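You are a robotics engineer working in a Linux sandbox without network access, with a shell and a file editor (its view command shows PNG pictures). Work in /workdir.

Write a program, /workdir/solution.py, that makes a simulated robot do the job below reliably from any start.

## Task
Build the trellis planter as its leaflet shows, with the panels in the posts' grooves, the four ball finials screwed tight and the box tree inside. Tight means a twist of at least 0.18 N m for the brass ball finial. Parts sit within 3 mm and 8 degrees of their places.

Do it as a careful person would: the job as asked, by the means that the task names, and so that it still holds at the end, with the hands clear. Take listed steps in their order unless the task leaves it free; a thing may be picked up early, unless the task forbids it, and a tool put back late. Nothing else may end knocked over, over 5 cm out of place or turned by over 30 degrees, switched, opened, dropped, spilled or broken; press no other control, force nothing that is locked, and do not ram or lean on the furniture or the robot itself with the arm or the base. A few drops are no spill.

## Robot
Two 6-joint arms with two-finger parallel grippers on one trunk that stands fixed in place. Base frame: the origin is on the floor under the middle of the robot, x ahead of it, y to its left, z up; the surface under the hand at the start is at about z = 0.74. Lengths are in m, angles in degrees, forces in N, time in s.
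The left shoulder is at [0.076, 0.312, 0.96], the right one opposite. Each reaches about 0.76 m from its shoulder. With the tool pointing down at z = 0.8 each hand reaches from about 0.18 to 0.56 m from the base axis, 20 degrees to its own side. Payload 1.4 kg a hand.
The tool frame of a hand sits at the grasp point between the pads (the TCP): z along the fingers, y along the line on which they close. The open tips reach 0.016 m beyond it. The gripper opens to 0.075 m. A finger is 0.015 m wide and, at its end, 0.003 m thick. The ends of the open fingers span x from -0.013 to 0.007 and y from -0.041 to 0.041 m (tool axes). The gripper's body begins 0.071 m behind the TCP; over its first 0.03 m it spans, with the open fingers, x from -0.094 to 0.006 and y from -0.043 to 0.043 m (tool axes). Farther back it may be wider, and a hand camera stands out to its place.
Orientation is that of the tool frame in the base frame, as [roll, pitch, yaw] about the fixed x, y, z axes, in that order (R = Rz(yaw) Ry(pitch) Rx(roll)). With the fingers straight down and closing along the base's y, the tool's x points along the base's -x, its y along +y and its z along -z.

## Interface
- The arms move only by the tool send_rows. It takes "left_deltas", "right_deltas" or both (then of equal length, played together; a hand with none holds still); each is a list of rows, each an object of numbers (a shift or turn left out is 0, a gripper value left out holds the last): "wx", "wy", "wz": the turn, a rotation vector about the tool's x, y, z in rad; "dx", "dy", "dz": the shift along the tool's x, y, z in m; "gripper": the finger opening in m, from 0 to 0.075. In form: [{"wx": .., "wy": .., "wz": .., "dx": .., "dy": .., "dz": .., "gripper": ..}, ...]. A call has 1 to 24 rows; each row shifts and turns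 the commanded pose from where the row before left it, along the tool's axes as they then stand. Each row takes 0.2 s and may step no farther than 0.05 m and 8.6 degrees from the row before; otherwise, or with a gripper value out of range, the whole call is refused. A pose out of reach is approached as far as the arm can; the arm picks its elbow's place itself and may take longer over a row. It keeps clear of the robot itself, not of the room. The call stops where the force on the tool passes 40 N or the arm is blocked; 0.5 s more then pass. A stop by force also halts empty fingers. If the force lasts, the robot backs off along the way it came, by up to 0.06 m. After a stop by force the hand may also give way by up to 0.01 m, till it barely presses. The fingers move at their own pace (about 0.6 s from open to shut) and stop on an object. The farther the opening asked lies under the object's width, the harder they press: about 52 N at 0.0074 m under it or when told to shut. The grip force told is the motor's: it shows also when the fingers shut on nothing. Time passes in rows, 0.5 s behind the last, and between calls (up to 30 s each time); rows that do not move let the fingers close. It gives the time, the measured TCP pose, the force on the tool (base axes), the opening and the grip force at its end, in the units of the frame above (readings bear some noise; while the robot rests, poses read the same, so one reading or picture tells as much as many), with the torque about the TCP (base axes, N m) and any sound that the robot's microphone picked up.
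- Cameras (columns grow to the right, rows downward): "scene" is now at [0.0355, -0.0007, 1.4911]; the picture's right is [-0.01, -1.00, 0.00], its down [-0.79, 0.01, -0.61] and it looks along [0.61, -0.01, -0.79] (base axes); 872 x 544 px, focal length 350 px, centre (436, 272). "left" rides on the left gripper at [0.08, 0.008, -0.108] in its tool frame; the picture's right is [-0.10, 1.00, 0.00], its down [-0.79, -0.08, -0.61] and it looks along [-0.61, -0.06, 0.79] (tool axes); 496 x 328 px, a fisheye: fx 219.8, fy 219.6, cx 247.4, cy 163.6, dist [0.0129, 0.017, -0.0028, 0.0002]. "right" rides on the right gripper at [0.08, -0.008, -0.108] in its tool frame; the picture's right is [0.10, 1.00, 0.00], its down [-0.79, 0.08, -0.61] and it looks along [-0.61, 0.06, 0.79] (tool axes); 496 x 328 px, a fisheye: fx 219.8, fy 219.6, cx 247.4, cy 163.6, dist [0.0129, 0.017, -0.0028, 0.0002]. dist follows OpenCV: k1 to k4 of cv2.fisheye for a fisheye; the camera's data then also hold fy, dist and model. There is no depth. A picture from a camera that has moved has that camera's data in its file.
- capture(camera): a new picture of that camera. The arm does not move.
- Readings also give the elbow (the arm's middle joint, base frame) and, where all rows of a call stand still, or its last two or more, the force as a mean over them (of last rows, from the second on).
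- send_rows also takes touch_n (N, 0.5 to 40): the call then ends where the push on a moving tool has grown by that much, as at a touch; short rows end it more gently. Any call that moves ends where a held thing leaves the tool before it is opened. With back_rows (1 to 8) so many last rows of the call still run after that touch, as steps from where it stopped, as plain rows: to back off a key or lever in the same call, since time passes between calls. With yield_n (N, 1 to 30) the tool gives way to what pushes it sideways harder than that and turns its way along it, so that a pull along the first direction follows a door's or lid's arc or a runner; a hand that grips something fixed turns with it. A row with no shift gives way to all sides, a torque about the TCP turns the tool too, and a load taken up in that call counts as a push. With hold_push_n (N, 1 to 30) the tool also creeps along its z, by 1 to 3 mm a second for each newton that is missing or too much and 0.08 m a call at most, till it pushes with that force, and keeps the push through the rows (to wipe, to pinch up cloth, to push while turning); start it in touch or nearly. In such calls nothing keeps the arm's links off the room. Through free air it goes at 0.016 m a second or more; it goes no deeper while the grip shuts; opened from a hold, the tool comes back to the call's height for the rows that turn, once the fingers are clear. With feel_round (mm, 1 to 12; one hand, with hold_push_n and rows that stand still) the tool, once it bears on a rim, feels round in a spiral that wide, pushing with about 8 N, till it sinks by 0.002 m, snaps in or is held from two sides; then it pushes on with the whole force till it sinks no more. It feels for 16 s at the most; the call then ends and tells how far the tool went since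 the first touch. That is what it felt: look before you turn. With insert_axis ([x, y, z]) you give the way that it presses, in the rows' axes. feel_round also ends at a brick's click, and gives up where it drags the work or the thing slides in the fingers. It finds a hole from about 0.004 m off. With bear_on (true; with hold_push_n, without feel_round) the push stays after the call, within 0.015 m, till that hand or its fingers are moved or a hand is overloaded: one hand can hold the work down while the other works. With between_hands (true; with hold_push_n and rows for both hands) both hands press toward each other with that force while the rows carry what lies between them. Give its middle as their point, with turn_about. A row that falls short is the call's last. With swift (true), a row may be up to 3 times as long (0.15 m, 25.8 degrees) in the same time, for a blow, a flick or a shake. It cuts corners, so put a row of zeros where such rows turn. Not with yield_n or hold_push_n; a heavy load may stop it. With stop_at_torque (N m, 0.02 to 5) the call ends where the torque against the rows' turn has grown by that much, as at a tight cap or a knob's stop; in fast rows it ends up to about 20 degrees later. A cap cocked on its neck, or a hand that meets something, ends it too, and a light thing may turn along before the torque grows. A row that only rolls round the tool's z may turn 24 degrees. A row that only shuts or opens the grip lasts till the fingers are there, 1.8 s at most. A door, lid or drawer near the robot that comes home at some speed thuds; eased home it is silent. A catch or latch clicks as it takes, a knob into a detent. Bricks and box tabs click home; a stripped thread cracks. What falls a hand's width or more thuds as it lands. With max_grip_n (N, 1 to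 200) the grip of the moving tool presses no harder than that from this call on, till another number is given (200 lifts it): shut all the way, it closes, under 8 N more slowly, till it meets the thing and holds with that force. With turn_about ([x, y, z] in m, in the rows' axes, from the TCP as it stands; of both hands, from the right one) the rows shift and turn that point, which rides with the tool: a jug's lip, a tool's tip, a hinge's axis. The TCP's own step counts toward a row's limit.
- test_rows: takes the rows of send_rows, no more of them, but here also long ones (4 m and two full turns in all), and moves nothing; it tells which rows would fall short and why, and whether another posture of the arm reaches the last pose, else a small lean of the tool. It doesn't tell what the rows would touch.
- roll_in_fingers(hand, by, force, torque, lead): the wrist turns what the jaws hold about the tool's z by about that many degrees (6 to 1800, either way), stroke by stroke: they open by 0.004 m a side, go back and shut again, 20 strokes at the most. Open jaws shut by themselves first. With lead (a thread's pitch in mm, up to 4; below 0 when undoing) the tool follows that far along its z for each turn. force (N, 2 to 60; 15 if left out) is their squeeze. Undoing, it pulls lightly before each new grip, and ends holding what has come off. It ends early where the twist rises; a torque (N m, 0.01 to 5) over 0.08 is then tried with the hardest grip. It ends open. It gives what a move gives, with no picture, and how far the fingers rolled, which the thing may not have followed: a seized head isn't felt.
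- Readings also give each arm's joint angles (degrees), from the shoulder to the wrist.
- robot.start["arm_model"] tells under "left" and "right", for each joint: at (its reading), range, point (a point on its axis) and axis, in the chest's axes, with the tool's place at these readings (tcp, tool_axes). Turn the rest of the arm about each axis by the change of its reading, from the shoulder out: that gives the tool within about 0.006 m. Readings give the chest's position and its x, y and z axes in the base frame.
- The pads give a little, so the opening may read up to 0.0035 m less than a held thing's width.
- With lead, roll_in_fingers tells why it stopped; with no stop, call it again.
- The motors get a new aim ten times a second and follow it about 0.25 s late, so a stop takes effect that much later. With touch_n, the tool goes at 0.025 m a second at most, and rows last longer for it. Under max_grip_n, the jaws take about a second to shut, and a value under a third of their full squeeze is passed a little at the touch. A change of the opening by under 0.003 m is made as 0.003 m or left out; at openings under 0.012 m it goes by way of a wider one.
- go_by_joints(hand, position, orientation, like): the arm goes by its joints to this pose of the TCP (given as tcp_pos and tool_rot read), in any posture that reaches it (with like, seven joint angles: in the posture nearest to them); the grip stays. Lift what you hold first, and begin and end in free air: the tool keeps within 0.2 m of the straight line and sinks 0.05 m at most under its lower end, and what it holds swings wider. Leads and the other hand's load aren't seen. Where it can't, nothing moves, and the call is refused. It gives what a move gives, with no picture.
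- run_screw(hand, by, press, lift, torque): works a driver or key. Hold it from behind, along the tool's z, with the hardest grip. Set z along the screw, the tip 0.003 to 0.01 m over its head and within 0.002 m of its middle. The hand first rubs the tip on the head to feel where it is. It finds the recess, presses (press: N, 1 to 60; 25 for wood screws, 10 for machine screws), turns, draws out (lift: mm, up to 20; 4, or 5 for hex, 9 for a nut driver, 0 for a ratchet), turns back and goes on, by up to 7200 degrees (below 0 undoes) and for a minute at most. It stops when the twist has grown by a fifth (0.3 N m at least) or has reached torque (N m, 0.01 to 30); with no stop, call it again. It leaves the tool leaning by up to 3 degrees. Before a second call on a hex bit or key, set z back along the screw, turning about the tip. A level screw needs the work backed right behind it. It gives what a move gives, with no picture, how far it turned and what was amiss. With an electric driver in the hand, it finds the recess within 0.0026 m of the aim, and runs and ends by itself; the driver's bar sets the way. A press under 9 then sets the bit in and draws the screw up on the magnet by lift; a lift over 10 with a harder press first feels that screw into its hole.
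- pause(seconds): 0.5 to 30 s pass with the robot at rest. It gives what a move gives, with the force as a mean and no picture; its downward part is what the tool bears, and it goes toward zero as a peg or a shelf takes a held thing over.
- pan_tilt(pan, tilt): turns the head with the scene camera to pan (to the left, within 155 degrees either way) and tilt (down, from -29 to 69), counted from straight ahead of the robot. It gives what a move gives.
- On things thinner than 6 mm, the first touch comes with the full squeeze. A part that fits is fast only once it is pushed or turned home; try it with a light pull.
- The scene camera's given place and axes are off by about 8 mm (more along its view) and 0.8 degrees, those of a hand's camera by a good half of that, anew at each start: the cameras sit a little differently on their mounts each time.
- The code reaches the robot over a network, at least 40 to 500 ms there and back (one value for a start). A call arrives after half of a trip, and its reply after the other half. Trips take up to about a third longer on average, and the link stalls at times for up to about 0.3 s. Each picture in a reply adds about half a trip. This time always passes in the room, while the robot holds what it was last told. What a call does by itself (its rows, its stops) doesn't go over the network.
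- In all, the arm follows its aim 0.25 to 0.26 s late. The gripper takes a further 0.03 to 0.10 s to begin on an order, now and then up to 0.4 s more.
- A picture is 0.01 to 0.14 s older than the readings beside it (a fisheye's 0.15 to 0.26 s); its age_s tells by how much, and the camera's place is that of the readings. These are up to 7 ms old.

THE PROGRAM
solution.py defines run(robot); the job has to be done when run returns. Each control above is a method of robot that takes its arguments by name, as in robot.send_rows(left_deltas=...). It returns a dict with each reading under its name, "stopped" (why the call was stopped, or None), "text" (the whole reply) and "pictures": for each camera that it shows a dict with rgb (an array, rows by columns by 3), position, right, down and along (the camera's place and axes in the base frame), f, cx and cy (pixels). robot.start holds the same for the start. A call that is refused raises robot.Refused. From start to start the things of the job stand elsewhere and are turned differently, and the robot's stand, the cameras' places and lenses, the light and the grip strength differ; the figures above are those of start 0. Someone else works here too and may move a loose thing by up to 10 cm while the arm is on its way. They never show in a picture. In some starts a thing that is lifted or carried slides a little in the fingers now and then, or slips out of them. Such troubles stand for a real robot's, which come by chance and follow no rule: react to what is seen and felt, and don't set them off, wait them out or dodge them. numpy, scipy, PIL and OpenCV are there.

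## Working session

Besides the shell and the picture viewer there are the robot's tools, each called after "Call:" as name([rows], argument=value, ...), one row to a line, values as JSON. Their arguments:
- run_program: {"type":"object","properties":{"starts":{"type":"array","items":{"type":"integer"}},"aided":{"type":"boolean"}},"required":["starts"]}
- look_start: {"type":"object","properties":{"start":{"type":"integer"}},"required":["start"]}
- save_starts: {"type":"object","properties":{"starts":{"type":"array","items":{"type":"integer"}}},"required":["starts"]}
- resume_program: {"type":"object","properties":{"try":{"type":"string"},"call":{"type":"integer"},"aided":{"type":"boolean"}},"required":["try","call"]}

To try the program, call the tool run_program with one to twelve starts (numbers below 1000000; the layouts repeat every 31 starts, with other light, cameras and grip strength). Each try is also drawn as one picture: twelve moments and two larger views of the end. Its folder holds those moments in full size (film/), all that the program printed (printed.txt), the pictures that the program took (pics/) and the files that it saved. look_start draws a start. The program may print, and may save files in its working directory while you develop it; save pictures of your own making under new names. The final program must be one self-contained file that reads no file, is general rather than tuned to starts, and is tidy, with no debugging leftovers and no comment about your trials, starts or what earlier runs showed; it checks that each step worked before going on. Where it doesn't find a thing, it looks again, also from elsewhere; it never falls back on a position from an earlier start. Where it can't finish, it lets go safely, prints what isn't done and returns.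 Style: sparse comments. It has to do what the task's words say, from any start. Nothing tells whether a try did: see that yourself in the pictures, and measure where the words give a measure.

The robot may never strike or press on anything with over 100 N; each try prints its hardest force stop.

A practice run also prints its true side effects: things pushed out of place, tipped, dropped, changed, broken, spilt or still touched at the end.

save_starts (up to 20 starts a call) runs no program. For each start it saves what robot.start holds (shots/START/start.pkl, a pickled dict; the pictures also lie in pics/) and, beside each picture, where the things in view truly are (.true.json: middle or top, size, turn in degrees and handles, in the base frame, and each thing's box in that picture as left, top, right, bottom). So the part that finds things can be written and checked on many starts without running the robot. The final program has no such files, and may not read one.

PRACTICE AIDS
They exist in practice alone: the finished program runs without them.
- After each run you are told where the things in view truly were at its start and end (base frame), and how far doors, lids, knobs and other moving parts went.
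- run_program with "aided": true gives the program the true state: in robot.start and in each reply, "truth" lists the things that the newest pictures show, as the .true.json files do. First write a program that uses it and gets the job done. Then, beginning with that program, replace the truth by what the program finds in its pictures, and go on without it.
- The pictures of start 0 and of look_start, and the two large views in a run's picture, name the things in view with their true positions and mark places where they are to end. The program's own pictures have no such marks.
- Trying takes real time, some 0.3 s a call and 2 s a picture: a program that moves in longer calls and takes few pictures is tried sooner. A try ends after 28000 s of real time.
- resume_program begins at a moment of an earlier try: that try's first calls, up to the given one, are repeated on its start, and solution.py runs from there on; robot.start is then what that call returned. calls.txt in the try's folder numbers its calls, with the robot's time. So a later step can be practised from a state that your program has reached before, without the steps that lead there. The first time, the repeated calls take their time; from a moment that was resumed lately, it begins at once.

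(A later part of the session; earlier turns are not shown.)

Call:
run_program(starts=[68,69,70,71,72,73,74,75,76,77,78,79])

```text
start 68: the program ran to its end; ended at 2615 s after 708 calls; force stops 0; side effects: none; picture: runs/031_start68/film.png
truly, at the start (base frame, m): slate base middle [0.515, 0.027, 0.807], turned -90.0 degrees; grooved corner post middle [0.432, 0.286, 0.791], turned -87.0 degrees; trellis panel middle [0.425, 0.416, 0.792], turned -87.0 degrees; grooved corner post middle [0.49, 0.289, 0.791], turned 3.0 degrees; trellis panel middle [0.483, 0.419, 0.792], turned -87.0 degrees; grooved corner post middle [0.548, 0.292, 0.791], turned 93.0 degrees; trellis panel middle [0.541, 0.422, 0.792], turned -87.0 degrees; grooved corner post middle [0.606, 0.295, 0.791], turned -177.0 degrees; trellis panel middle [0.599, 0.425, 0.792], turned -87.0 degrees; square top rim middle [0.373, -0.179, 0.762], turned -118.0 degrees; potted box tree middle [0.613, -0.246, 0.838], turned -90.0 degrees; brass ball finial middle [0.548, -0.325, 0.756], turned -121.0 degrees; brass ball finial middle [0.343, -0.367, 0.756], turned -117.0 degrees; brass ball finial middle [0.604, -0.354, 0.756], turned -74.0 degrees; brass ball finial middle [0.364, -0.31, 0.756], turned -58.0 degrees; rim rest middle [0.373, -0.179, 0.748], turned -118.0 degrees
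truly, at the end (base frame, m): slate base middle [0.315, 0.017, 0.807], turned -96.0 degrees; grooved corner post middle [0.377, 0.066, 0.809], turned 174.0 degrees; trellis panel middle [0.321, 0.072, 0.808], turned 174.0 degrees; grooved corner post middle [0.266, 0.079, 0.809], turned -97.0 degrees; trellis panel middle [0.26, 0.023, 0.808], turned -96.0 degrees; grooved corner post middle [0.253, -0.033, 0.809], turned -6.0 degrees; trellis panel middle [0.371, 0.01, 0.808], turned 83.0 degrees; grooved corner post middle [0.365, -0.045, 0.809], turned 84.0 degrees; trellis panel middle [0.309, -0.038, 0.808], turned 173.0 degrees; square top rim middle [0.314, 0.017, 0.857], turned -96.0 degrees; potted box tree middle [0.315, 0.018, 0.864], turned -48.0 degrees; brass ball finial middle [0.266, 0.079, 0.878], turned -106.0 degrees; brass ball finial middle [0.253, -0.033, 0.878], turned -75.0 degrees; brass ball finial middle [0.377, 0.066, 0.878], turned -92.0 degrees; brass ball finial middle [0.365, -0.045, 0.878], turned -64.0 degrees; glass drip pan middle [0.433, 0.555, 0.75], turned -90.0 degrees
reached clear_way/18 troubles [] 0 cpu 179

start 69: the program ran to its end; ended at 633 s after 446 calls; force stops 0; side effects: none; picture: runs/031_start69/film.png
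truly, at the start (base frame, m): slate base middle [0.538, 0.015, 0.807], turned -88.0 degrees; grooved corner post middle [0.395, 0.247, 0.791], turned -83.0 degrees; trellis panel middle [0.38, 0.376, 0.792], turned -83.0 degrees; grooved corner post middle [0.452, 0.254, 0.791], turned 7.0 degrees; trellis panel middle [0.438, 0.383, 0.792], turned -83.0 degrees; grooved corner post middle [0.51, 0.26, 0.791], turned 97.0 degrees; trellis panel middle [0.495, 0.389, 0.792], turned -83.0 degrees; grooved corner post middle [0.568, 0.267, 0.791], turned -173.0 degrees; trellis panel middle [0.553, 0.396, 0.792], turned -83.0 degrees; square top rim middle [0.409, -0.187, 0.762], turned -74.0 degrees; potted box tree middle [0.657, -0.21, 0.838], turned -103.0 degrees; brass ball finial middle [0.392, -0.317, 0.756], turned -101.0 degrees; brass ball finial middle [0.301, -0.327, 0.756], turned -103.0 degrees; brass ball finial middle [0.535, -0.19, 0.756], turned -84.0 degrees; brass ball finial middle [0.605, -0.321, 0.756], turned -55.0 degrees; panel rack middle [0.473, 0.331, 0.753], turned -83.0 degrees
truly, at the end (base frame, m): slate base middle [0.338, 0.024, 0.807], turned -88.0 degrees; grooved corner post middle [0.28, 0.078, 0.809], turned -88.0 degrees; trellis panel middle [0.336, 0.079, 0.808], turned 2.0 degrees; grooved corner post middle [0.284, -0.034, 0.809], turned 2.0 degrees; trellis panel middle [0.282, 0.023, 0.808], turned -88.0 degrees; grooved corner post middle [0.392, 0.082, 0.809], turned -178.0 degrees; trellis panel middle [0.495, 0.389, 0.792], turned -83.0 degrees; grooved corner post middle [0.395, -0.029, 0.809], turned 92.0 degrees; trellis panel middle [0.553, 0.396, 0.792], turned -83.0 degrees; square top rim middle [0.409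, -0.187, 0.762], turned -74.0 degrees; potted box tree middle [0.657, -0.21, 0.838], turned -103.0 degrees; brass ball finial middle [0.392, -0.317, 0.756], turned -101.0 degrees; brass ball finial middle [0.301, -0.327, 0.756], turned -103.0 degrees; brass ball finial middle [0.535, -0.19, 0.756], turned -84.0 degrees; brass ball finial middle [0.605, -0.321, 0.756], turned -55.0 degrees; rim rest middle [0.409, -0.187, 0.748], turned -74.0 degrees
Stopped because the arm was stopped on its way. Not done: 2 x panel to fit, 1 x rim to fit, 4 x finial to fit, 1 x tree to fit, 4 x finial to tighten
reached regroup/6 troubles ['fetch_panel/6: the arm was stopped on its way', 'regroup/6: the arm was stopped on its way', 'regroup/6: the arm was stopped on its way', 'regroup/6: the arm was stopped on its way', 'regroup/6: the arm was stopped on its way', 'regroup/6: the arm was stopped on its way'] 25 cpu 67

start 70: the program ran to its end; ended at 2353 s after 735 calls; force stops 0; side effects: none; picture: runs/031_start70/film.png
truly, at the start (base frame, m): slate base middle [0.549, -0.036, 0.807], turned -86.0 degrees; grooved corner post middle [0.365, 0.214, 0.791], turned -90.0 degrees; trellis panel middle [0.364, 0.344, 0.792], turned -90.0 degrees; grooved corner post middle [0.423, 0.214, 0.791], turned 0.0 degrees; trellis panel middle [0.422, 0.344, 0.792], turned -90.0 degrees; grooved corner post middle [0.481, 0.215, 0.791], turned 90.0 degrees; trellis panel middle [0.48, 0.345, 0.792], turned -90.0 degrees; grooved corner post middle [0.539, 0.215, 0.791], turned -180.0 degrees; trellis panel middle [0.538, 0.345, 0.792], turned -90.0 degrees; square top rim middle [0.507, -0.217, 0.762], turned -101.0 degrees; potted box tree middle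 [0.67, -0.297, 0.838], turned -93.0 degrees; brass ball finial middle [0.372, -0.243, 0.756], turned -62.0 degrees; brass ball finial middle [0.353, -0.378, 0.756], turned -70.0 degrees; brass ball finial middle [0.436, -0.352, 0.756], turned -80.0 degrees; brass ball finial middle [0.571, -0.367, 0.756], turned -68.0 degrees; glass drip pan middle [0.483, 0.505, 0.75], turned -90.0 degrees
truly, at the end (base frame, m): slate base middle [0.334, 0.013, 0.807], turned -95.0 degrees; grooved corner post middle [0.284, 0.074, 0.809], turned -95.0 degrees; trellis panel middle [0.339, 0.069, 0.808], turned -5.0 degrees; grooved corner post middle [0.273, -0.038, 0.809], turned -7.0 degrees; trellis panel middle [0.329, -0.043, 0.808], turned -5.0 degrees; grooved corner post middle [0.385, -0.048, 0.809], turned 85.0 degrees; trellis panel middle [0.279, 0.018, 0.808], turned -96.0 degrees; grooved corner post middle [0.395, 0.064, 0.809], turned 175.0 degrees; trellis panel middle [0.39, 0.008, 0.808], turned 84.0 degrees; square top rim middle [0.333, 0.012, 0.857], turned -95.0 degrees; potted box tree middle [0.333, 0.013, 0.864], turned -46.0 degrees; brass ball finial middle [0.283, 0.073, 0.878], turned -35.0 degrees; brass ball finial middle [0.385, -0.048, 0.878], turned -53.0 degrees; brass ball finial middle [0.273, -0.038, 0.878], turned -43.0 degrees; brass ball finial middle [0.395, 0.063, 0.878], turned -13.0 degrees; glass drip pan middle [0.483, 0.505, 0.75], turned -90.0 degrees
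reached clear_way/18 troubles ['fetch_post/3: the fingers do not get round the post', 'slide_in/6: the arm was stopped on its way'] 2 cpu 183

start 71: the program ran to its end; ended at 747 s after 369 calls; force stops 0; side effects: tp panel1 is still touched; picture: runs/031_start71/film.png
truly, at the start (base frame, m): slate base middle [0.563, 0.033, 0.807], turned -102.0 degrees; grooved corner post middle [0.416, 0.212, 0.791], turned -86.0 degrees; trellis panel middle [0.407, 0.341, 0.792], turned -86.0 degrees; grooved corner post middle [0.474, 0.216, 0.791], turned 4.0 degrees; trellis panel middle [0.465, 0.345, 0.792], turned -86.0 degrees; grooved corner post middle [0.532, 0.22, 0.791], turned 94.0 degrees; trellis panel middle [0.523, 0.35, 0.792], turned -86.0 degrees; grooved corner post middle [0.59, 0.224, 0.791], turned -176.0 degrees; trellis panel middle [0.581, 0.354, 0.792], turned -86.0 degrees; square top rim middle [0.472, -0.171, 0.762], turned -65.0 degrees; potted box tree middle [0.67, -0.213, 0.838], turned -111.0 degrees; brass ball finial middle [0.583, -0.318, 0.756], turned -68.0 degrees; brass ball finial middle [0.409, -0.329, 0.756], turned -107.0 degrees; brass ball finial middle [0.644, -0.296, 0.756], turned -85.0 degrees; brass ball finial middle [0.487, -0.305, 0.756], turned -92.0 degrees; glass drip pan middle [0.483, 0.555, 0.75], turned -90.0 degrees
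truly, at the end (base frame, m): slate base middle [0.334, 0.015, 0.807], turned -98.0 degrees; grooved corner post middle [0.285, 0.078, 0.809], turned -98.0 degrees; trellis panel middle [0.341, 0.07, 0.808], turned -8.0 degrees; grooved corner post middle [0.271, -0.033, 0.809], turned -8.0 degrees; trellis panel middle [0.416, 0.415, 0.942], turned 9.0 degrees; grooved corner post middle [0.397, 0.063, 0.809], turned 173.0 degrees; trellis panel middle [0.523, 0.35, 0.792], turned -86.0 degrees; grooved corner post middle [0.382, -0.048, 0.809], turned 82.0 degrees; trellis panel middle [0.581, 0.354, 0.792], turned -86.0 degrees; square top rim middle [0.472, -0.171, 0.762], turned -65.0 degrees; potted box tree middle [0.67, -0.213, 0.838], turned -111.0 degrees; brass ball finial middle [0.583, -0.318, 0.756], turned -68.0 degrees; brass ball finial middle [0.409, -0.329, 0.756], turned -107.0 degrees; brass ball finial middle [0.644, -0.296, 0.756], turned -85.0 degrees; brass ball finial middle [0.487, -0.305, 0.756], turned -92.0 degrees; panel rack middle [0.498, 0.293, 0.753], turned -86.0 degrees
Stopped because neither hand can get at it. Not done: 3 x panel to fit, 1 x rim to fit, 4 x finial to fit, 1 x tree to fit, 4 x finial to tighten
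reached set_down/5 troubles ['slide_in/5: the arm was stopped on its way', 'slide_in/5: the arm was stopped on its way', 'slide_in/5: the arm was stopped on its way', 'set_down/5: neither hand can get at it', 'set_down/5: neither hand can get at it', 'set_down/5: neither hand can get at it'] 12 cpu 91

start 72: the program ran to its end; ended at 1859 s after 902 calls; force stops 0; side effects: none; picture: runs/031_start72/film.png
truly, at the start (base frame, m): slate base middle [0.552, 0.035, 0.807], turned -100.0 degrees; grooved corner post middle [0.349, 0.269, 0.791], turned -96.0 degrees; trellis panel middle [0.361, 0.398, 0.792], turned -96.0 degrees; grooved corner post middle [0.407, 0.263, 0.791], turned -6.0 degrees; trellis panel middle [0.419, 0.393, 0.792], turned -96.0 degrees; grooved corner post middle [0.464, 0.258, 0.791], turned 84.0 degrees; trellis panel middle [0.477, 0.387, 0.792], turned -96.0 degrees; grooved corner post middle [0.522, 0.252, 0.791], turned 174.0 degrees; trellis panel middle [0.535, 0.382, 0.792], turned -96.0 degrees; square top rim middle [0.385, -0.176, 0.762], turned -99.0 degrees; potted box tree middle [0.623, -0.171, 0.838], turned -91.0 degrees; brass ball finial middle [0.513, -0.195, 0.756], turned -92.0 degrees; brass ball finial middle [0.537, -0.387, 0.756], turned -118.0 degrees; brass ball finial middle [0.544, -0.271, 0.756], turned -126.0 degrees; brass ball finial middle [0.441, -0.376, 0.756], turned -103.0 degrees; rim rest middle [0.385, -0.176, 0.748], turned -99.0 degrees
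truly, at the end (base frame, m): slate base middle [0.332, 0.031, 0.807], turned -90.0 degrees; grooved corner post middle [0.276, 0.088, 0.809], turned -90.0 degrees; trellis panel middle [0.331, 0.088, 0.808], turned 179.0 degrees; grooved corner post middle [0.275, -0.024, 0.809], turned -1.0 degrees; trellis panel middle [0.276, 0.032, 0.808], turned 89.0 degrees; grooved corner post middle [0.387, -0.026, 0.809], turned 89.0 degrees; trellis panel middle [0.388, 0.03, 0.808], turned 89.0 degrees; grooved corner post middle [0.388, 0.087, 0.809], turned -175.0 degrees; trellis panel middle [0.546, 0.05, 0.782], turned 141.0 degrees; square top rim middle [0.385, -0.176, 0.762], turned -99.0 degrees; potted box tree middle [0.623, -0.171, 0.838], turned -91.0 degrees; brass ball finial middle [0.513, -0.195, 0.756], turned -92.0 degrees; brass ball finial middle [0.537, -0.387, 0.756], turned -118.0 degrees; brass ball finial middle [0.544, -0.271, 0.756], turned -126.0 degrees; brass ball finial middle [0.441, -0.376, 0.756], turned -103.0 degrees; glass drip pan middle [0.433, 0.555, 0.75], turned -90.0 degrees
Stopped because neither hand can get at it. Not done: 2 x panel to fit, 1 x rim to fit, 4 x finial to fit, 1 x tree to fit, 4 x finial to tighten
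reached seek/6 troubles ['slide_in/5: the arm was stopped on its way', 'slide_in/5: the arm was stopped on its way', 'slide_in/6: the panel does not sit in its place', 'slide_in/6: the panel does not go in', 'slide_in/6: the panel does not go in', 'slide_in/6: the panel does not go in'] 9 cpu 393

start 73: the program ran to its end; ended at 2650 s after 691 calls; force stops 0; side effects: none; picture: runs/031_start73/film.png
truly, at the start (base frame, m): slate base middle [0.55, 0.022, 0.807], turned -60.0 degrees; grooved corner post middle [0.368, 0.252, 0.791], turned -81.0 degrees; trellis panel middle [0.347, 0.38, 0.792], turned -81.0 degrees; grooved corner post middle [0.425, 0.261, 0.791], turned 9.0 degrees; trellis panel middle [0.404, 0.389, 0.792], turned -81.0 degrees; grooved corner post middle [0.483, 0.271, 0.791], turned 99.0 degrees; trellis panel middle [0.461, 0.399, 0.792], turned -81.0 degrees; grooved corner post middle [0.54, 0.28, 0.791], turned -171.0 degrees; trellis panel middle [0.519, 0.408, 0.792], turned -81.0 degrees; square top rim middle [0.465, -0.177, 0.762], turned -91.0 degrees; potted box tree middle [0.61, -0.27, 0.838], turned -98.0 degrees; brass ball finial middle [0.338, -0.298, 0.756], turned -125.0 degrees; brass ball finial middle [0.541, -0.417, 0.756], turned -91.0 degrees; brass ball finial middle [0.437, -0.293, 0.756], turned -69.0 degrees; brass ball finial middle [0.439, -0.394, 0.756], turned -95.0 degrees; panel rack middle [0.442, 0.34, 0.753], turned -81.0 degrees
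truly, at the end (base frame, m): slate base middle [0.328, 0.027, 0.807], turned -84.0 degrees; grooved corner post middle [0.267, 0.077, 0.809], turned -84.0 degrees; trellis panel middle [0.322, 0.083, 0.808], turned 5.0 degrees; grooved corner post middle [0.278, -0.034, 0.809], turned 6.0 degrees; trellis panel middle [0.273, 0.022, 0.808], turned -85.0 degrees; grooved corner post middle [0.378, 0.088, 0.809], turned -174.0 degrees; trellis panel middle [0.333, -0.028, 0.808], turned 6.0 degrees; grooved corner post middle [0.39, -0.023, 0.809], turned 95.0 degrees; trellis panel middle [0.385, 0.033, 0.808], turned 96.0 degrees; square top rim middle [0.328, 0.026, 0.857], turned -85.0 degrees; potted box tree middle [0.329, 0.029, 0.864], turned -50.0 degrees; brass ball finial middle [0.378, 0.088, 0.878], turned -101.0 degrees; brass ball finial middle [0.389, -0.023, 0.878], turned -59.0 degrees; brass ball finial middle [0.278, -0.034, 0.878], turned -40.0 degrees; brass ball finial middle [0.267, 0.077, 0.878], turned -45.0 degrees; glass drip pan middle [0.433, 0.555, 0.75], turned -90.0 degrees
reached clear_way/18 troubles ['slide_in/5: the arm was stopped on its way'] 1 cpu 176

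start 74: the program ran to its end; ended at 2485 s after 682 calls; force stops 0; side effects: none; picture: runs/031_start74/film.png
truly, at the start (base frame, m): slate base middle [0.554, 0.011, 0.807], turned -117.0 degrees; grooved corner post middle [0.429, 0.211, 0.791], turned -96.0 degrees; trellis panel middle [0.443, 0.341, 0.792], turned -96.0 degrees; grooved corner post middle [0.487, 0.205, 0.791], turned -6.0 degrees; trellis panel middle [0.501, 0.334, 0.792], turned -96.0 degrees; grooved corner post middle [0.544, 0.199, 0.791], turned 84.0 degrees; trellis panel middle [0.558, 0.328, 0.792], turned -96.0 degrees; grooved corner post middle [0.602, 0.193, 0.791], turned 174.0 degrees; trellis panel middle [0.616, 0.322, 0.792], turned -96.0 degrees; square top rim middle [0.449, -0.198, 0.762], turned -85.0 degrees; potted box tree middle [0.619, -0.256, 0.838], turned -105.0 degrees; brass ball finial middle [0.306, -0.282, 0.756], turned -86.0 degrees; brass ball finial middle [0.369, -0.317, 0.756], turned -71.0 degrees; brass ball finial middle [0.562, -0.359, 0.756], turned -92.0 degrees; brass ball finial middle [0.472, -0.402, 0.756], turned -68.0 degrees; glass drip pan middle [0.433, 0.555, 0.75], turned -90.0 degrees
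truly, at the end (base frame, m): slate base middle [0.336, 0.015, 0.807], turned -93.0 degrees; grooved corner post middle [0.395, 0.068, 0.809], turned 177.0 degrees; trellis panel middle [0.339, 0.07, 0.808], turned -3.0 degrees; grooved corner post middle [0.283, 0.074, 0.809], turned -94.0 degrees; trellis panel middle [0.281, 0.018, 0.808], turned -93.0 degrees; grooved corner post middle [0.278, -0.038, 0.809], turned -2.0 degrees; trellis panel middle [0.334, -0.04, 0.808], turned 177.0 degrees; grooved corner post middle [0.389, -0.044, 0.809], turned 87.0 degrees; trellis panel middle [0.391, 0.012, 0.808], turned 87.0 degrees; square top rim middle [0.336, 0.014, 0.857], turned -93.0 degrees; potted box tree middle [0.337, 0.017, 0.864], turned -60.0 degrees; brass ball finial middle [0.277, -0.038, 0.878], turned -66.0 degrees; brass ball finial middle [0.396, 0.068, 0.878], turned -45.0 degrees; brass ball finial middle [0.284, 0.074, 0.878], turned -52.0 degrees; brass ball finial middle [0.389, -0.044, 0.878], turned -49.0 degrees; glass drip pan middle [0.433, 0.555, 0.75], turned -90.0 degrees
reached clear_way/18 troubles ['slide_in/5: the arm was stopped on its way', 'slide_in/5: the arm was stopped on its way'] 2 cpu 169

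start 75: the program ran to its end; ended at 2209 s after 648 calls; force stops 0; side effects: none; picture: runs/031_start75/film.png
truly, at the start (base frame, m): slate base middle [0.566, -0.032, 0.807], turned -114.0 degrees; grooved corner post middle [0.482, 0.177, 0.791], turned -67.0 degrees; trellis panel middle [0.431, 0.296, 0.792], turned -67.0 degrees; grooved corner post middle [0.536, 0.2, 0.791], turned 23.0 degrees; trellis panel middle [0.485, 0.319, 0.792], turned -67.0 degrees; grooved corner post middle [0.589, 0.222, 0.791], turned 113.0 degrees; trellis panel middle [0.538, 0.342, 0.792], turned -67.0 degrees; grooved corner post middle [0.642, 0.245, 0.791], turned -157.0 degrees; trellis panel middle [0.591, 0.365, 0.792], turned -67.0 degrees; square top rim middle [0.522, -0.228, 0.762], turned -94.0 degrees; potted box tree middle [0.661, -0.292, 0.838], turned -94.0 degrees; brass ball finial middle [0.414, -0.387, 0.756], turned -106.0 degrees; brass ball finial middle [0.589, -0.377, 0.756], turned -93.0 degrees; brass ball finial middle [0.534, -0.359, 0.756], turned -106.0 degrees; brass ball finial middle [0.51, -0.417, 0.756], turned -115.0 degrees; rim rest middle [0.522, -0.228, 0.748], turned -94.0 degrees
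truly, at the end (base frame, m): slate base middle [0.332, 0.033, 0.807], turned -87.0 degrees; grooved corner post middle [0.385, 0.092, 0.809], turned -175.0 degrees; trellis panel middle [0.329, 0.089, 0.808], turned 3.0 degrees; grooved corner post middle [0.273, 0.086, 0.809], turned -87.0 degrees; trellis panel middle [0.277, 0.03, 0.808], turned -87.0 degrees; grooved corner post middle [0.28, -0.026, 0.809], turned 3.0 degrees; trellis panel middle [0.335, -0.022, 0.808], turned 4.0 degrees; grooved corner post middle [0.391, -0.019, 0.809], turned 93.0 degrees; trellis panel middle [0.388, 0.037, 0.808], turned -87.0 degrees; square top rim middle [0.332, 0.034, 0.857], turned -87.0 degrees; potted box tree middle [0.332, 0.034, 0.864], turned -45.0 degrees; brass ball finial middle [0.28, -0.026, 0.878], turned -75.0 degrees; brass ball finial middle [0.385, 0.092, 0.878], turned -82.0 degrees; brass ball finial middle [0.273, 0.086, 0.878], turned -140.0 degrees; brass ball finial middle [0.391, -0.019, 0.878], turned -87.0 degrees; glass drip pan middle [0.483, 0.505, 0.75], turned -90.0 degrees
reached clear_way/18 troubles ['slide_in/5: the arm was stopped on its way', 'slide_in/5: the arm was stopped on its way'] 2 cpu 155

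start 76: the program ran to its end; ended at 2608 s after 698 calls; force stops 0; side effects: none; picture: runs/031_start76/film.png
truly, at the start (base frame, m): slate base middle [0.537, -0.002, 0.807], turned -107.0 degrees; grooved corner post middle [0.425, 0.201, 0.791], turned -94.0 degrees; trellis panel middle [0.434, 0.331, 0.792], turned -94.0 degrees; grooved corner post middle [0.483, 0.197, 0.791], turned -4.0 degrees; trellis panel middle [0.492, 0.326, 0.792], turned -94.0 degrees; grooved corner post middle [0.541, 0.193, 0.791], turned 86.0 degrees; trellis panel middle [0.55, 0.322, 0.792], turned -94.0 degrees; grooved corner post middle [0.599, 0.188, 0.791], turned 176.0 degrees; trellis panel middle [0.608, 0.318, 0.792], turned -94.0 degrees; square top rim middle [0.515, -0.203, 0.762], turned -88.0 degrees; potted box tree middle [0.676, -0.191, 0.838], turned -80.0 degrees; brass ball finial middle [0.327, -0.205, 0.756], turned -58.0 degrees; brass ball finial middle [0.384, -0.269, 0.756], turned -109.0 degrees; brass ball finial middle [0.544, -0.342, 0.756], turned -69.0 degrees; brass ball finial middle [0.603, -0.413, 0.756], turned -53.0 degrees; glass drip pan middle [0.433, 0.555, 0.75], turned -90.0 degrees
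truly, at the end (base frame, m): slate base middle [0.34, 0.038, 0.807], turned -84.0 degrees; grooved corner post middle [0.39, 0.1, 0.809], turned -173.0 degrees; trellis panel middle [0.335, 0.093, 0.808], turned 6.0 degrees; grooved corner post middle [0.278, 0.088, 0.809], turned -84.0 degrees; trellis panel middle [0.284, 0.033, 0.808], turned -85.0 degrees; grooved corner post middle [0.29, -0.023, 0.809], turned 8.0 degrees; trellis panel middle [0.346, -0.017, 0.808], turned -174.0 degrees; grooved corner post middle [0.402, -0.012, 0.809], turned 96.0 degrees; trellis panel middle [0.397, 0.044, 0.808], turned 96.0 degrees; square top rim middle [0.339, 0.038, 0.857], turned -84.0 degrees; potted box tree middle [0.339, 0.039, 0.864], turned -38.0 degrees; brass ball finial middle [0.29, -0.024, 0.878], turned -44.0 degrees; brass ball finial middle [0.278, 0.088, 0.878], turned -73.0 degrees; brass ball finial middle [0.402, -0.012, 0.878], turned -47.0 degrees; brass ball finial middle [0.39, 0.1, 0.878], turned -32.0 degrees; glass drip pan middle [0.433, 0.555, 0.75], turned -90.0 degrees
reached clear_way/18 troubles ['fetch_panel/6: the arm was stopped on its way'] 1 cpu 172

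start 77: the program ran to its end; ended at 1690 s after 644 calls; force stops 0; side effects: none; picture: runs/031_start77/film.png
truly, at the start (base frame, m): slate base middle [0.555, 0.016, 0.807], turned -123.0 degrees; grooved corner post middle [0.3, 0.291, 0.791], turned -100.0 degrees; trellis panel middle [0.323, 0.419, 0.792], turned -100.0 degrees; grooved corner post middle [0.358, 0.281, 0.791], turned -10.0 degrees; trellis panel middle [0.38, 0.409, 0.792], turned -100.0 degrees; grooved corner post middle [0.415, 0.27, 0.791], turned 80.0 degrees; trellis panel middle [0.437, 0.398, 0.792], turned -100.0 degrees; grooved corner post middle [0.472, 0.26, 0.791], turned 170.0 degrees; trellis panel middle [0.495, 0.388, 0.792], turned -100.0 degrees; square top rim middle [0.478, -0.19, 0.762], turned -87.0 degrees; potted box tree middle [0.645, -0.223, 0.838], turned -67.0 degrees; brass ball finial middle [0.365, -0.279, 0.756], turned -85.0 degrees; brass ball finial middle [0.299, -0.308, 0.756], turned -111.0 degrees; brass ball finial middle [0.533, -0.332, 0.756], turned -59.0 degrees; brass ball finial middle [0.371, -0.356, 0.756], turned -112.0 degrees; panel rack middle [0.399, 0.349, 0.753], turned -100.0 degrees
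truly, at the end (base frame, m): slate base middle [0.328, 0.025, 0.807], turned -98.0 degrees; grooved corner post middle [0.281, 0.089, 0.809], turned -98.0 degrees; trellis panel middle [0.335, 0.08, 0.808], turned 171.0 degrees; grooved corner post middle [0.264, -0.022, 0.809], turned -9.0 degrees; trellis panel middle [0.525, 0.067, 0.743], turned 159.0 degrees; grooved corner post middle [0.391, 0.072, 0.809], turned 171.0 degrees; trellis panel middle [0.273, 0.034, 0.808], turned 82.0 degrees; grooved corner post middle [0.374, -0.038, 0.809], turned 83.0 degrees; trellis panel middle [0.382, 0.017, 0.808], turned 81.0 degrees; square top rim middle [0.478, -0.19, 0.762], turned -87.0 degrees; potted box tree middle [0.645, -0.223, 0.838], turned -67.0 degrees; brass ball finial middle [0.365, -0.279, 0.756], turned -85.0 degrees; brass ball finial middle [0.299, -0.308, 0.756], turned -111.0 degrees; brass ball finial middle [0.533, -0.332, 0.756], turned -59.0 degrees; brass ball finial middle [0.371, -0.356, 0.756], turned -112.0 degrees; panel rack middle [0.399, 0.349, 0.753], turned -100.0 degrees
Stopped because the panel lies flat, too wide for the fingers. Not done: 1 x panel to fit, 1 x rim to fit, 4 x finial to fit, 1 x tree to fit, 4 x finial to tighten
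reached regroup/7 troubles ['slide_in/5: the arm was stopped on its way', 'slide_in/5: the arm was stopped on its way', 'slide_in/5: the arm was stopped on its way', 'stand_up/5: the panel lies flat, too wide for the fingers', 'fetch_panel/6: the arm was stopped on its way', 'stand_up/6: the panel lies flat, too wide for the fingers'] 15 cpu 277

start 78: the program ran to its end; ended at 2793 s after 829 calls; force stops 0; side effects: none; picture: runs/031_start78/film.png
truly, at the start (base frame, m): slate base middle [0.534, 0.027, 0.807], turned -66.0 degrees; grooved corner post middle [0.323, 0.283, 0.791], turned -109.0 degrees; trellis panel middle [0.366, 0.405, 0.792], turned -109.0 degrees; grooved corner post middle [0.378, 0.264, 0.791], turned -19.0 degrees; trellis panel middle [0.421, 0.386, 0.792], turned -109.0 degrees; grooved corner post middle [0.433, 0.244, 0.791], turned 71.0 degrees; trellis panel middle [0.476, 0.367, 0.792], turned -109.0 degrees; grooved corner post middle [0.488, 0.225, 0.791], turned 161.0 degrees; trellis panel middle [0.531, 0.348, 0.792], turned -109.0 degrees; square top rim middle [0.446, -0.186, 0.762], turned -105.0 degrees; potted box tree middle [0.613, -0.259, 0.838], turned -81.0 degrees; brass ball finial middle [0.306, -0.258, 0.756], turned -51.0 degrees; brass ball finial middle [0.295, -0.335, 0.756], turned -56.0 degrees; brass ball finial middle [0.477, -0.315, 0.756], turned -70.0 degrees; brass ball finial middle [0.601, -0.407, 0.756], turned -74.0 degrees; glass drip pan middle [0.433, 0.555, 0.75], turned -90.0 degrees
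truly, at the end (base frame, m): slate base middle [0.326, 0.019, 0.807], turned -91.0 degrees; grooved corner post middle [0.381, -0.037, 0.809], turned 89.0 degrees; trellis panel middle [0.326, 0.076, 0.808], turned 180.0 degrees; grooved corner post middle [0.27, 0.076, 0.809], turned -91.0 degrees; trellis panel middle [0.269, 0.021, 0.808], turned 89.0 degrees; grooved corner post middle [0.382, 0.075, 0.809], turned 179.0 degrees; trellis panel middle [0.325, -0.036, 0.808], turned 180.0 degrees; grooved corner post middle [0.269, -0.036, 0.809], turned -1.0 degrees; trellis panel middle [0.382, 0.02, 0.808], turned 90.0 degrees; square top rim middle [0.326, 0.02, 0.857], turned -91.0 degrees; potted box tree middle [0.326, 0.02, 0.864], turned -36.0 degrees; brass ball finial middle [0.381, -0.037, 0.878], turned -49.0 degrees; brass ball finial middle [0.269, -0.036, 0.878], turned -56.0 degrees; brass ball finial middle [0.27, 0.076, 0.878], turned 72.0 degrees; brass ball finial middle [0.382, 0.075, 0.878], turned 128.0 degrees; glass drip pan middle [0.433, 0.555, 0.75], turned -90.0 degrees
reached clear_way/18 troubles ['fetch_panel/6: the arm was stopped on its way', 'fetch_finial/11: the finial slipped out of the fingers', 'thread_on/12: the finial slipped out of the fingers'] 3 cpu 240

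start 79: the program ran to its end; ended at 3058 s after 806 calls; force stops 0; side effects: none; picture: runs/031_start79/film.png
truly, at the start (base frame, m): slate base middle [0.566, 0.026, 0.807], turned -56.0 degrees; grooved corner post middle [0.298, 0.314, 0.791], turned -111.0 degrees; trellis panel middle [0.344, 0.436, 0.792], turned -111.0 degrees; grooved corner post middle [0.352, 0.294, 0.791], turned -21.0 degrees; trellis panel middle [0.398, 0.415, 0.792], turned -111.0 degrees; grooved corner post middle [0.406, 0.273, 0.791], turned 69.0 degrees; trellis panel middle [0.452, 0.395, 0.792], turned -111.0 degrees; grooved corner post middle [0.46, 0.253, 0.791], turned 159.0 degrees; trellis panel middle [0.507, 0.374, 0.792], turned -111.0 degrees; square top rim middle [0.352, -0.131, 0.762], turned -108.0 degrees; potted box tree middle [0.619, -0.19, 0.838], turned -111.0 degrees; brass ball finial middle [0.43, -0.266, 0.756], turned -83.0 degrees; brass ball finial middle [0.288, -0.312, 0.756], turned -102.0 degrees; brass ball finial middle [0.527, -0.323, 0.756], turned -119.0 degrees; brass ball finial middle [0.577, -0.385, 0.756], turned -88.0 degrees; panel rack middle [0.406, 0.354, 0.753], turned -111.0 degrees
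truly, at the end (base frame, m): slate base middle [0.324, 0.064, 0.807], turned -83.0 degrees; grooved corner post middle [0.386, 0.015, 0.809], turned 96.0 degrees; trellis panel middle [0.318, 0.12, 0.808], turned -173.0 degrees; grooved corner post middle [0.262, 0.114, 0.809], turned -83.0 degrees; trellis panel middle [0.269, 0.059, 0.808], turned 96.0 degrees; grooved corner post middle [0.275, 0.002, 0.809], turned 7.0 degrees; trellis panel middle [0.38, 0.072, 0.808], turned 96.0 degrees; grooved corner post middle [0.373, 0.126, 0.809], turned -174.0 degrees; trellis panel middle [0.33, 0.01, 0.808], turned -173.0 degrees; square top rim middle [0.325, 0.065, 0.857], turned -83.0 degrees; potted box tree middle [0.324, 0.066, 0.864], turned -66.0 degrees; brass ball finial middle [0.275, 0.002, 0.878], turned -51.0 degrees; brass ball finial middle [0.386, 0.015, 0.878], turned -24.0 degrees; brass ball finial middle [0.262, 0.113, 0.878], turned -74.0 degrees; brass ball finial middle [0.373, 0.126, 0.878], turned -60.0 degrees; panel rack middle [0.406, 0.354, 0.753], turned -111.0 degrees
reached clear_way/18 troubles ['slide_in/5: the arm was stopped on its way', 'slide_in/5: the arm was stopped on its way', 'fetch_panel/6: the arm was stopped on its way'] 3 cpu 205
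```

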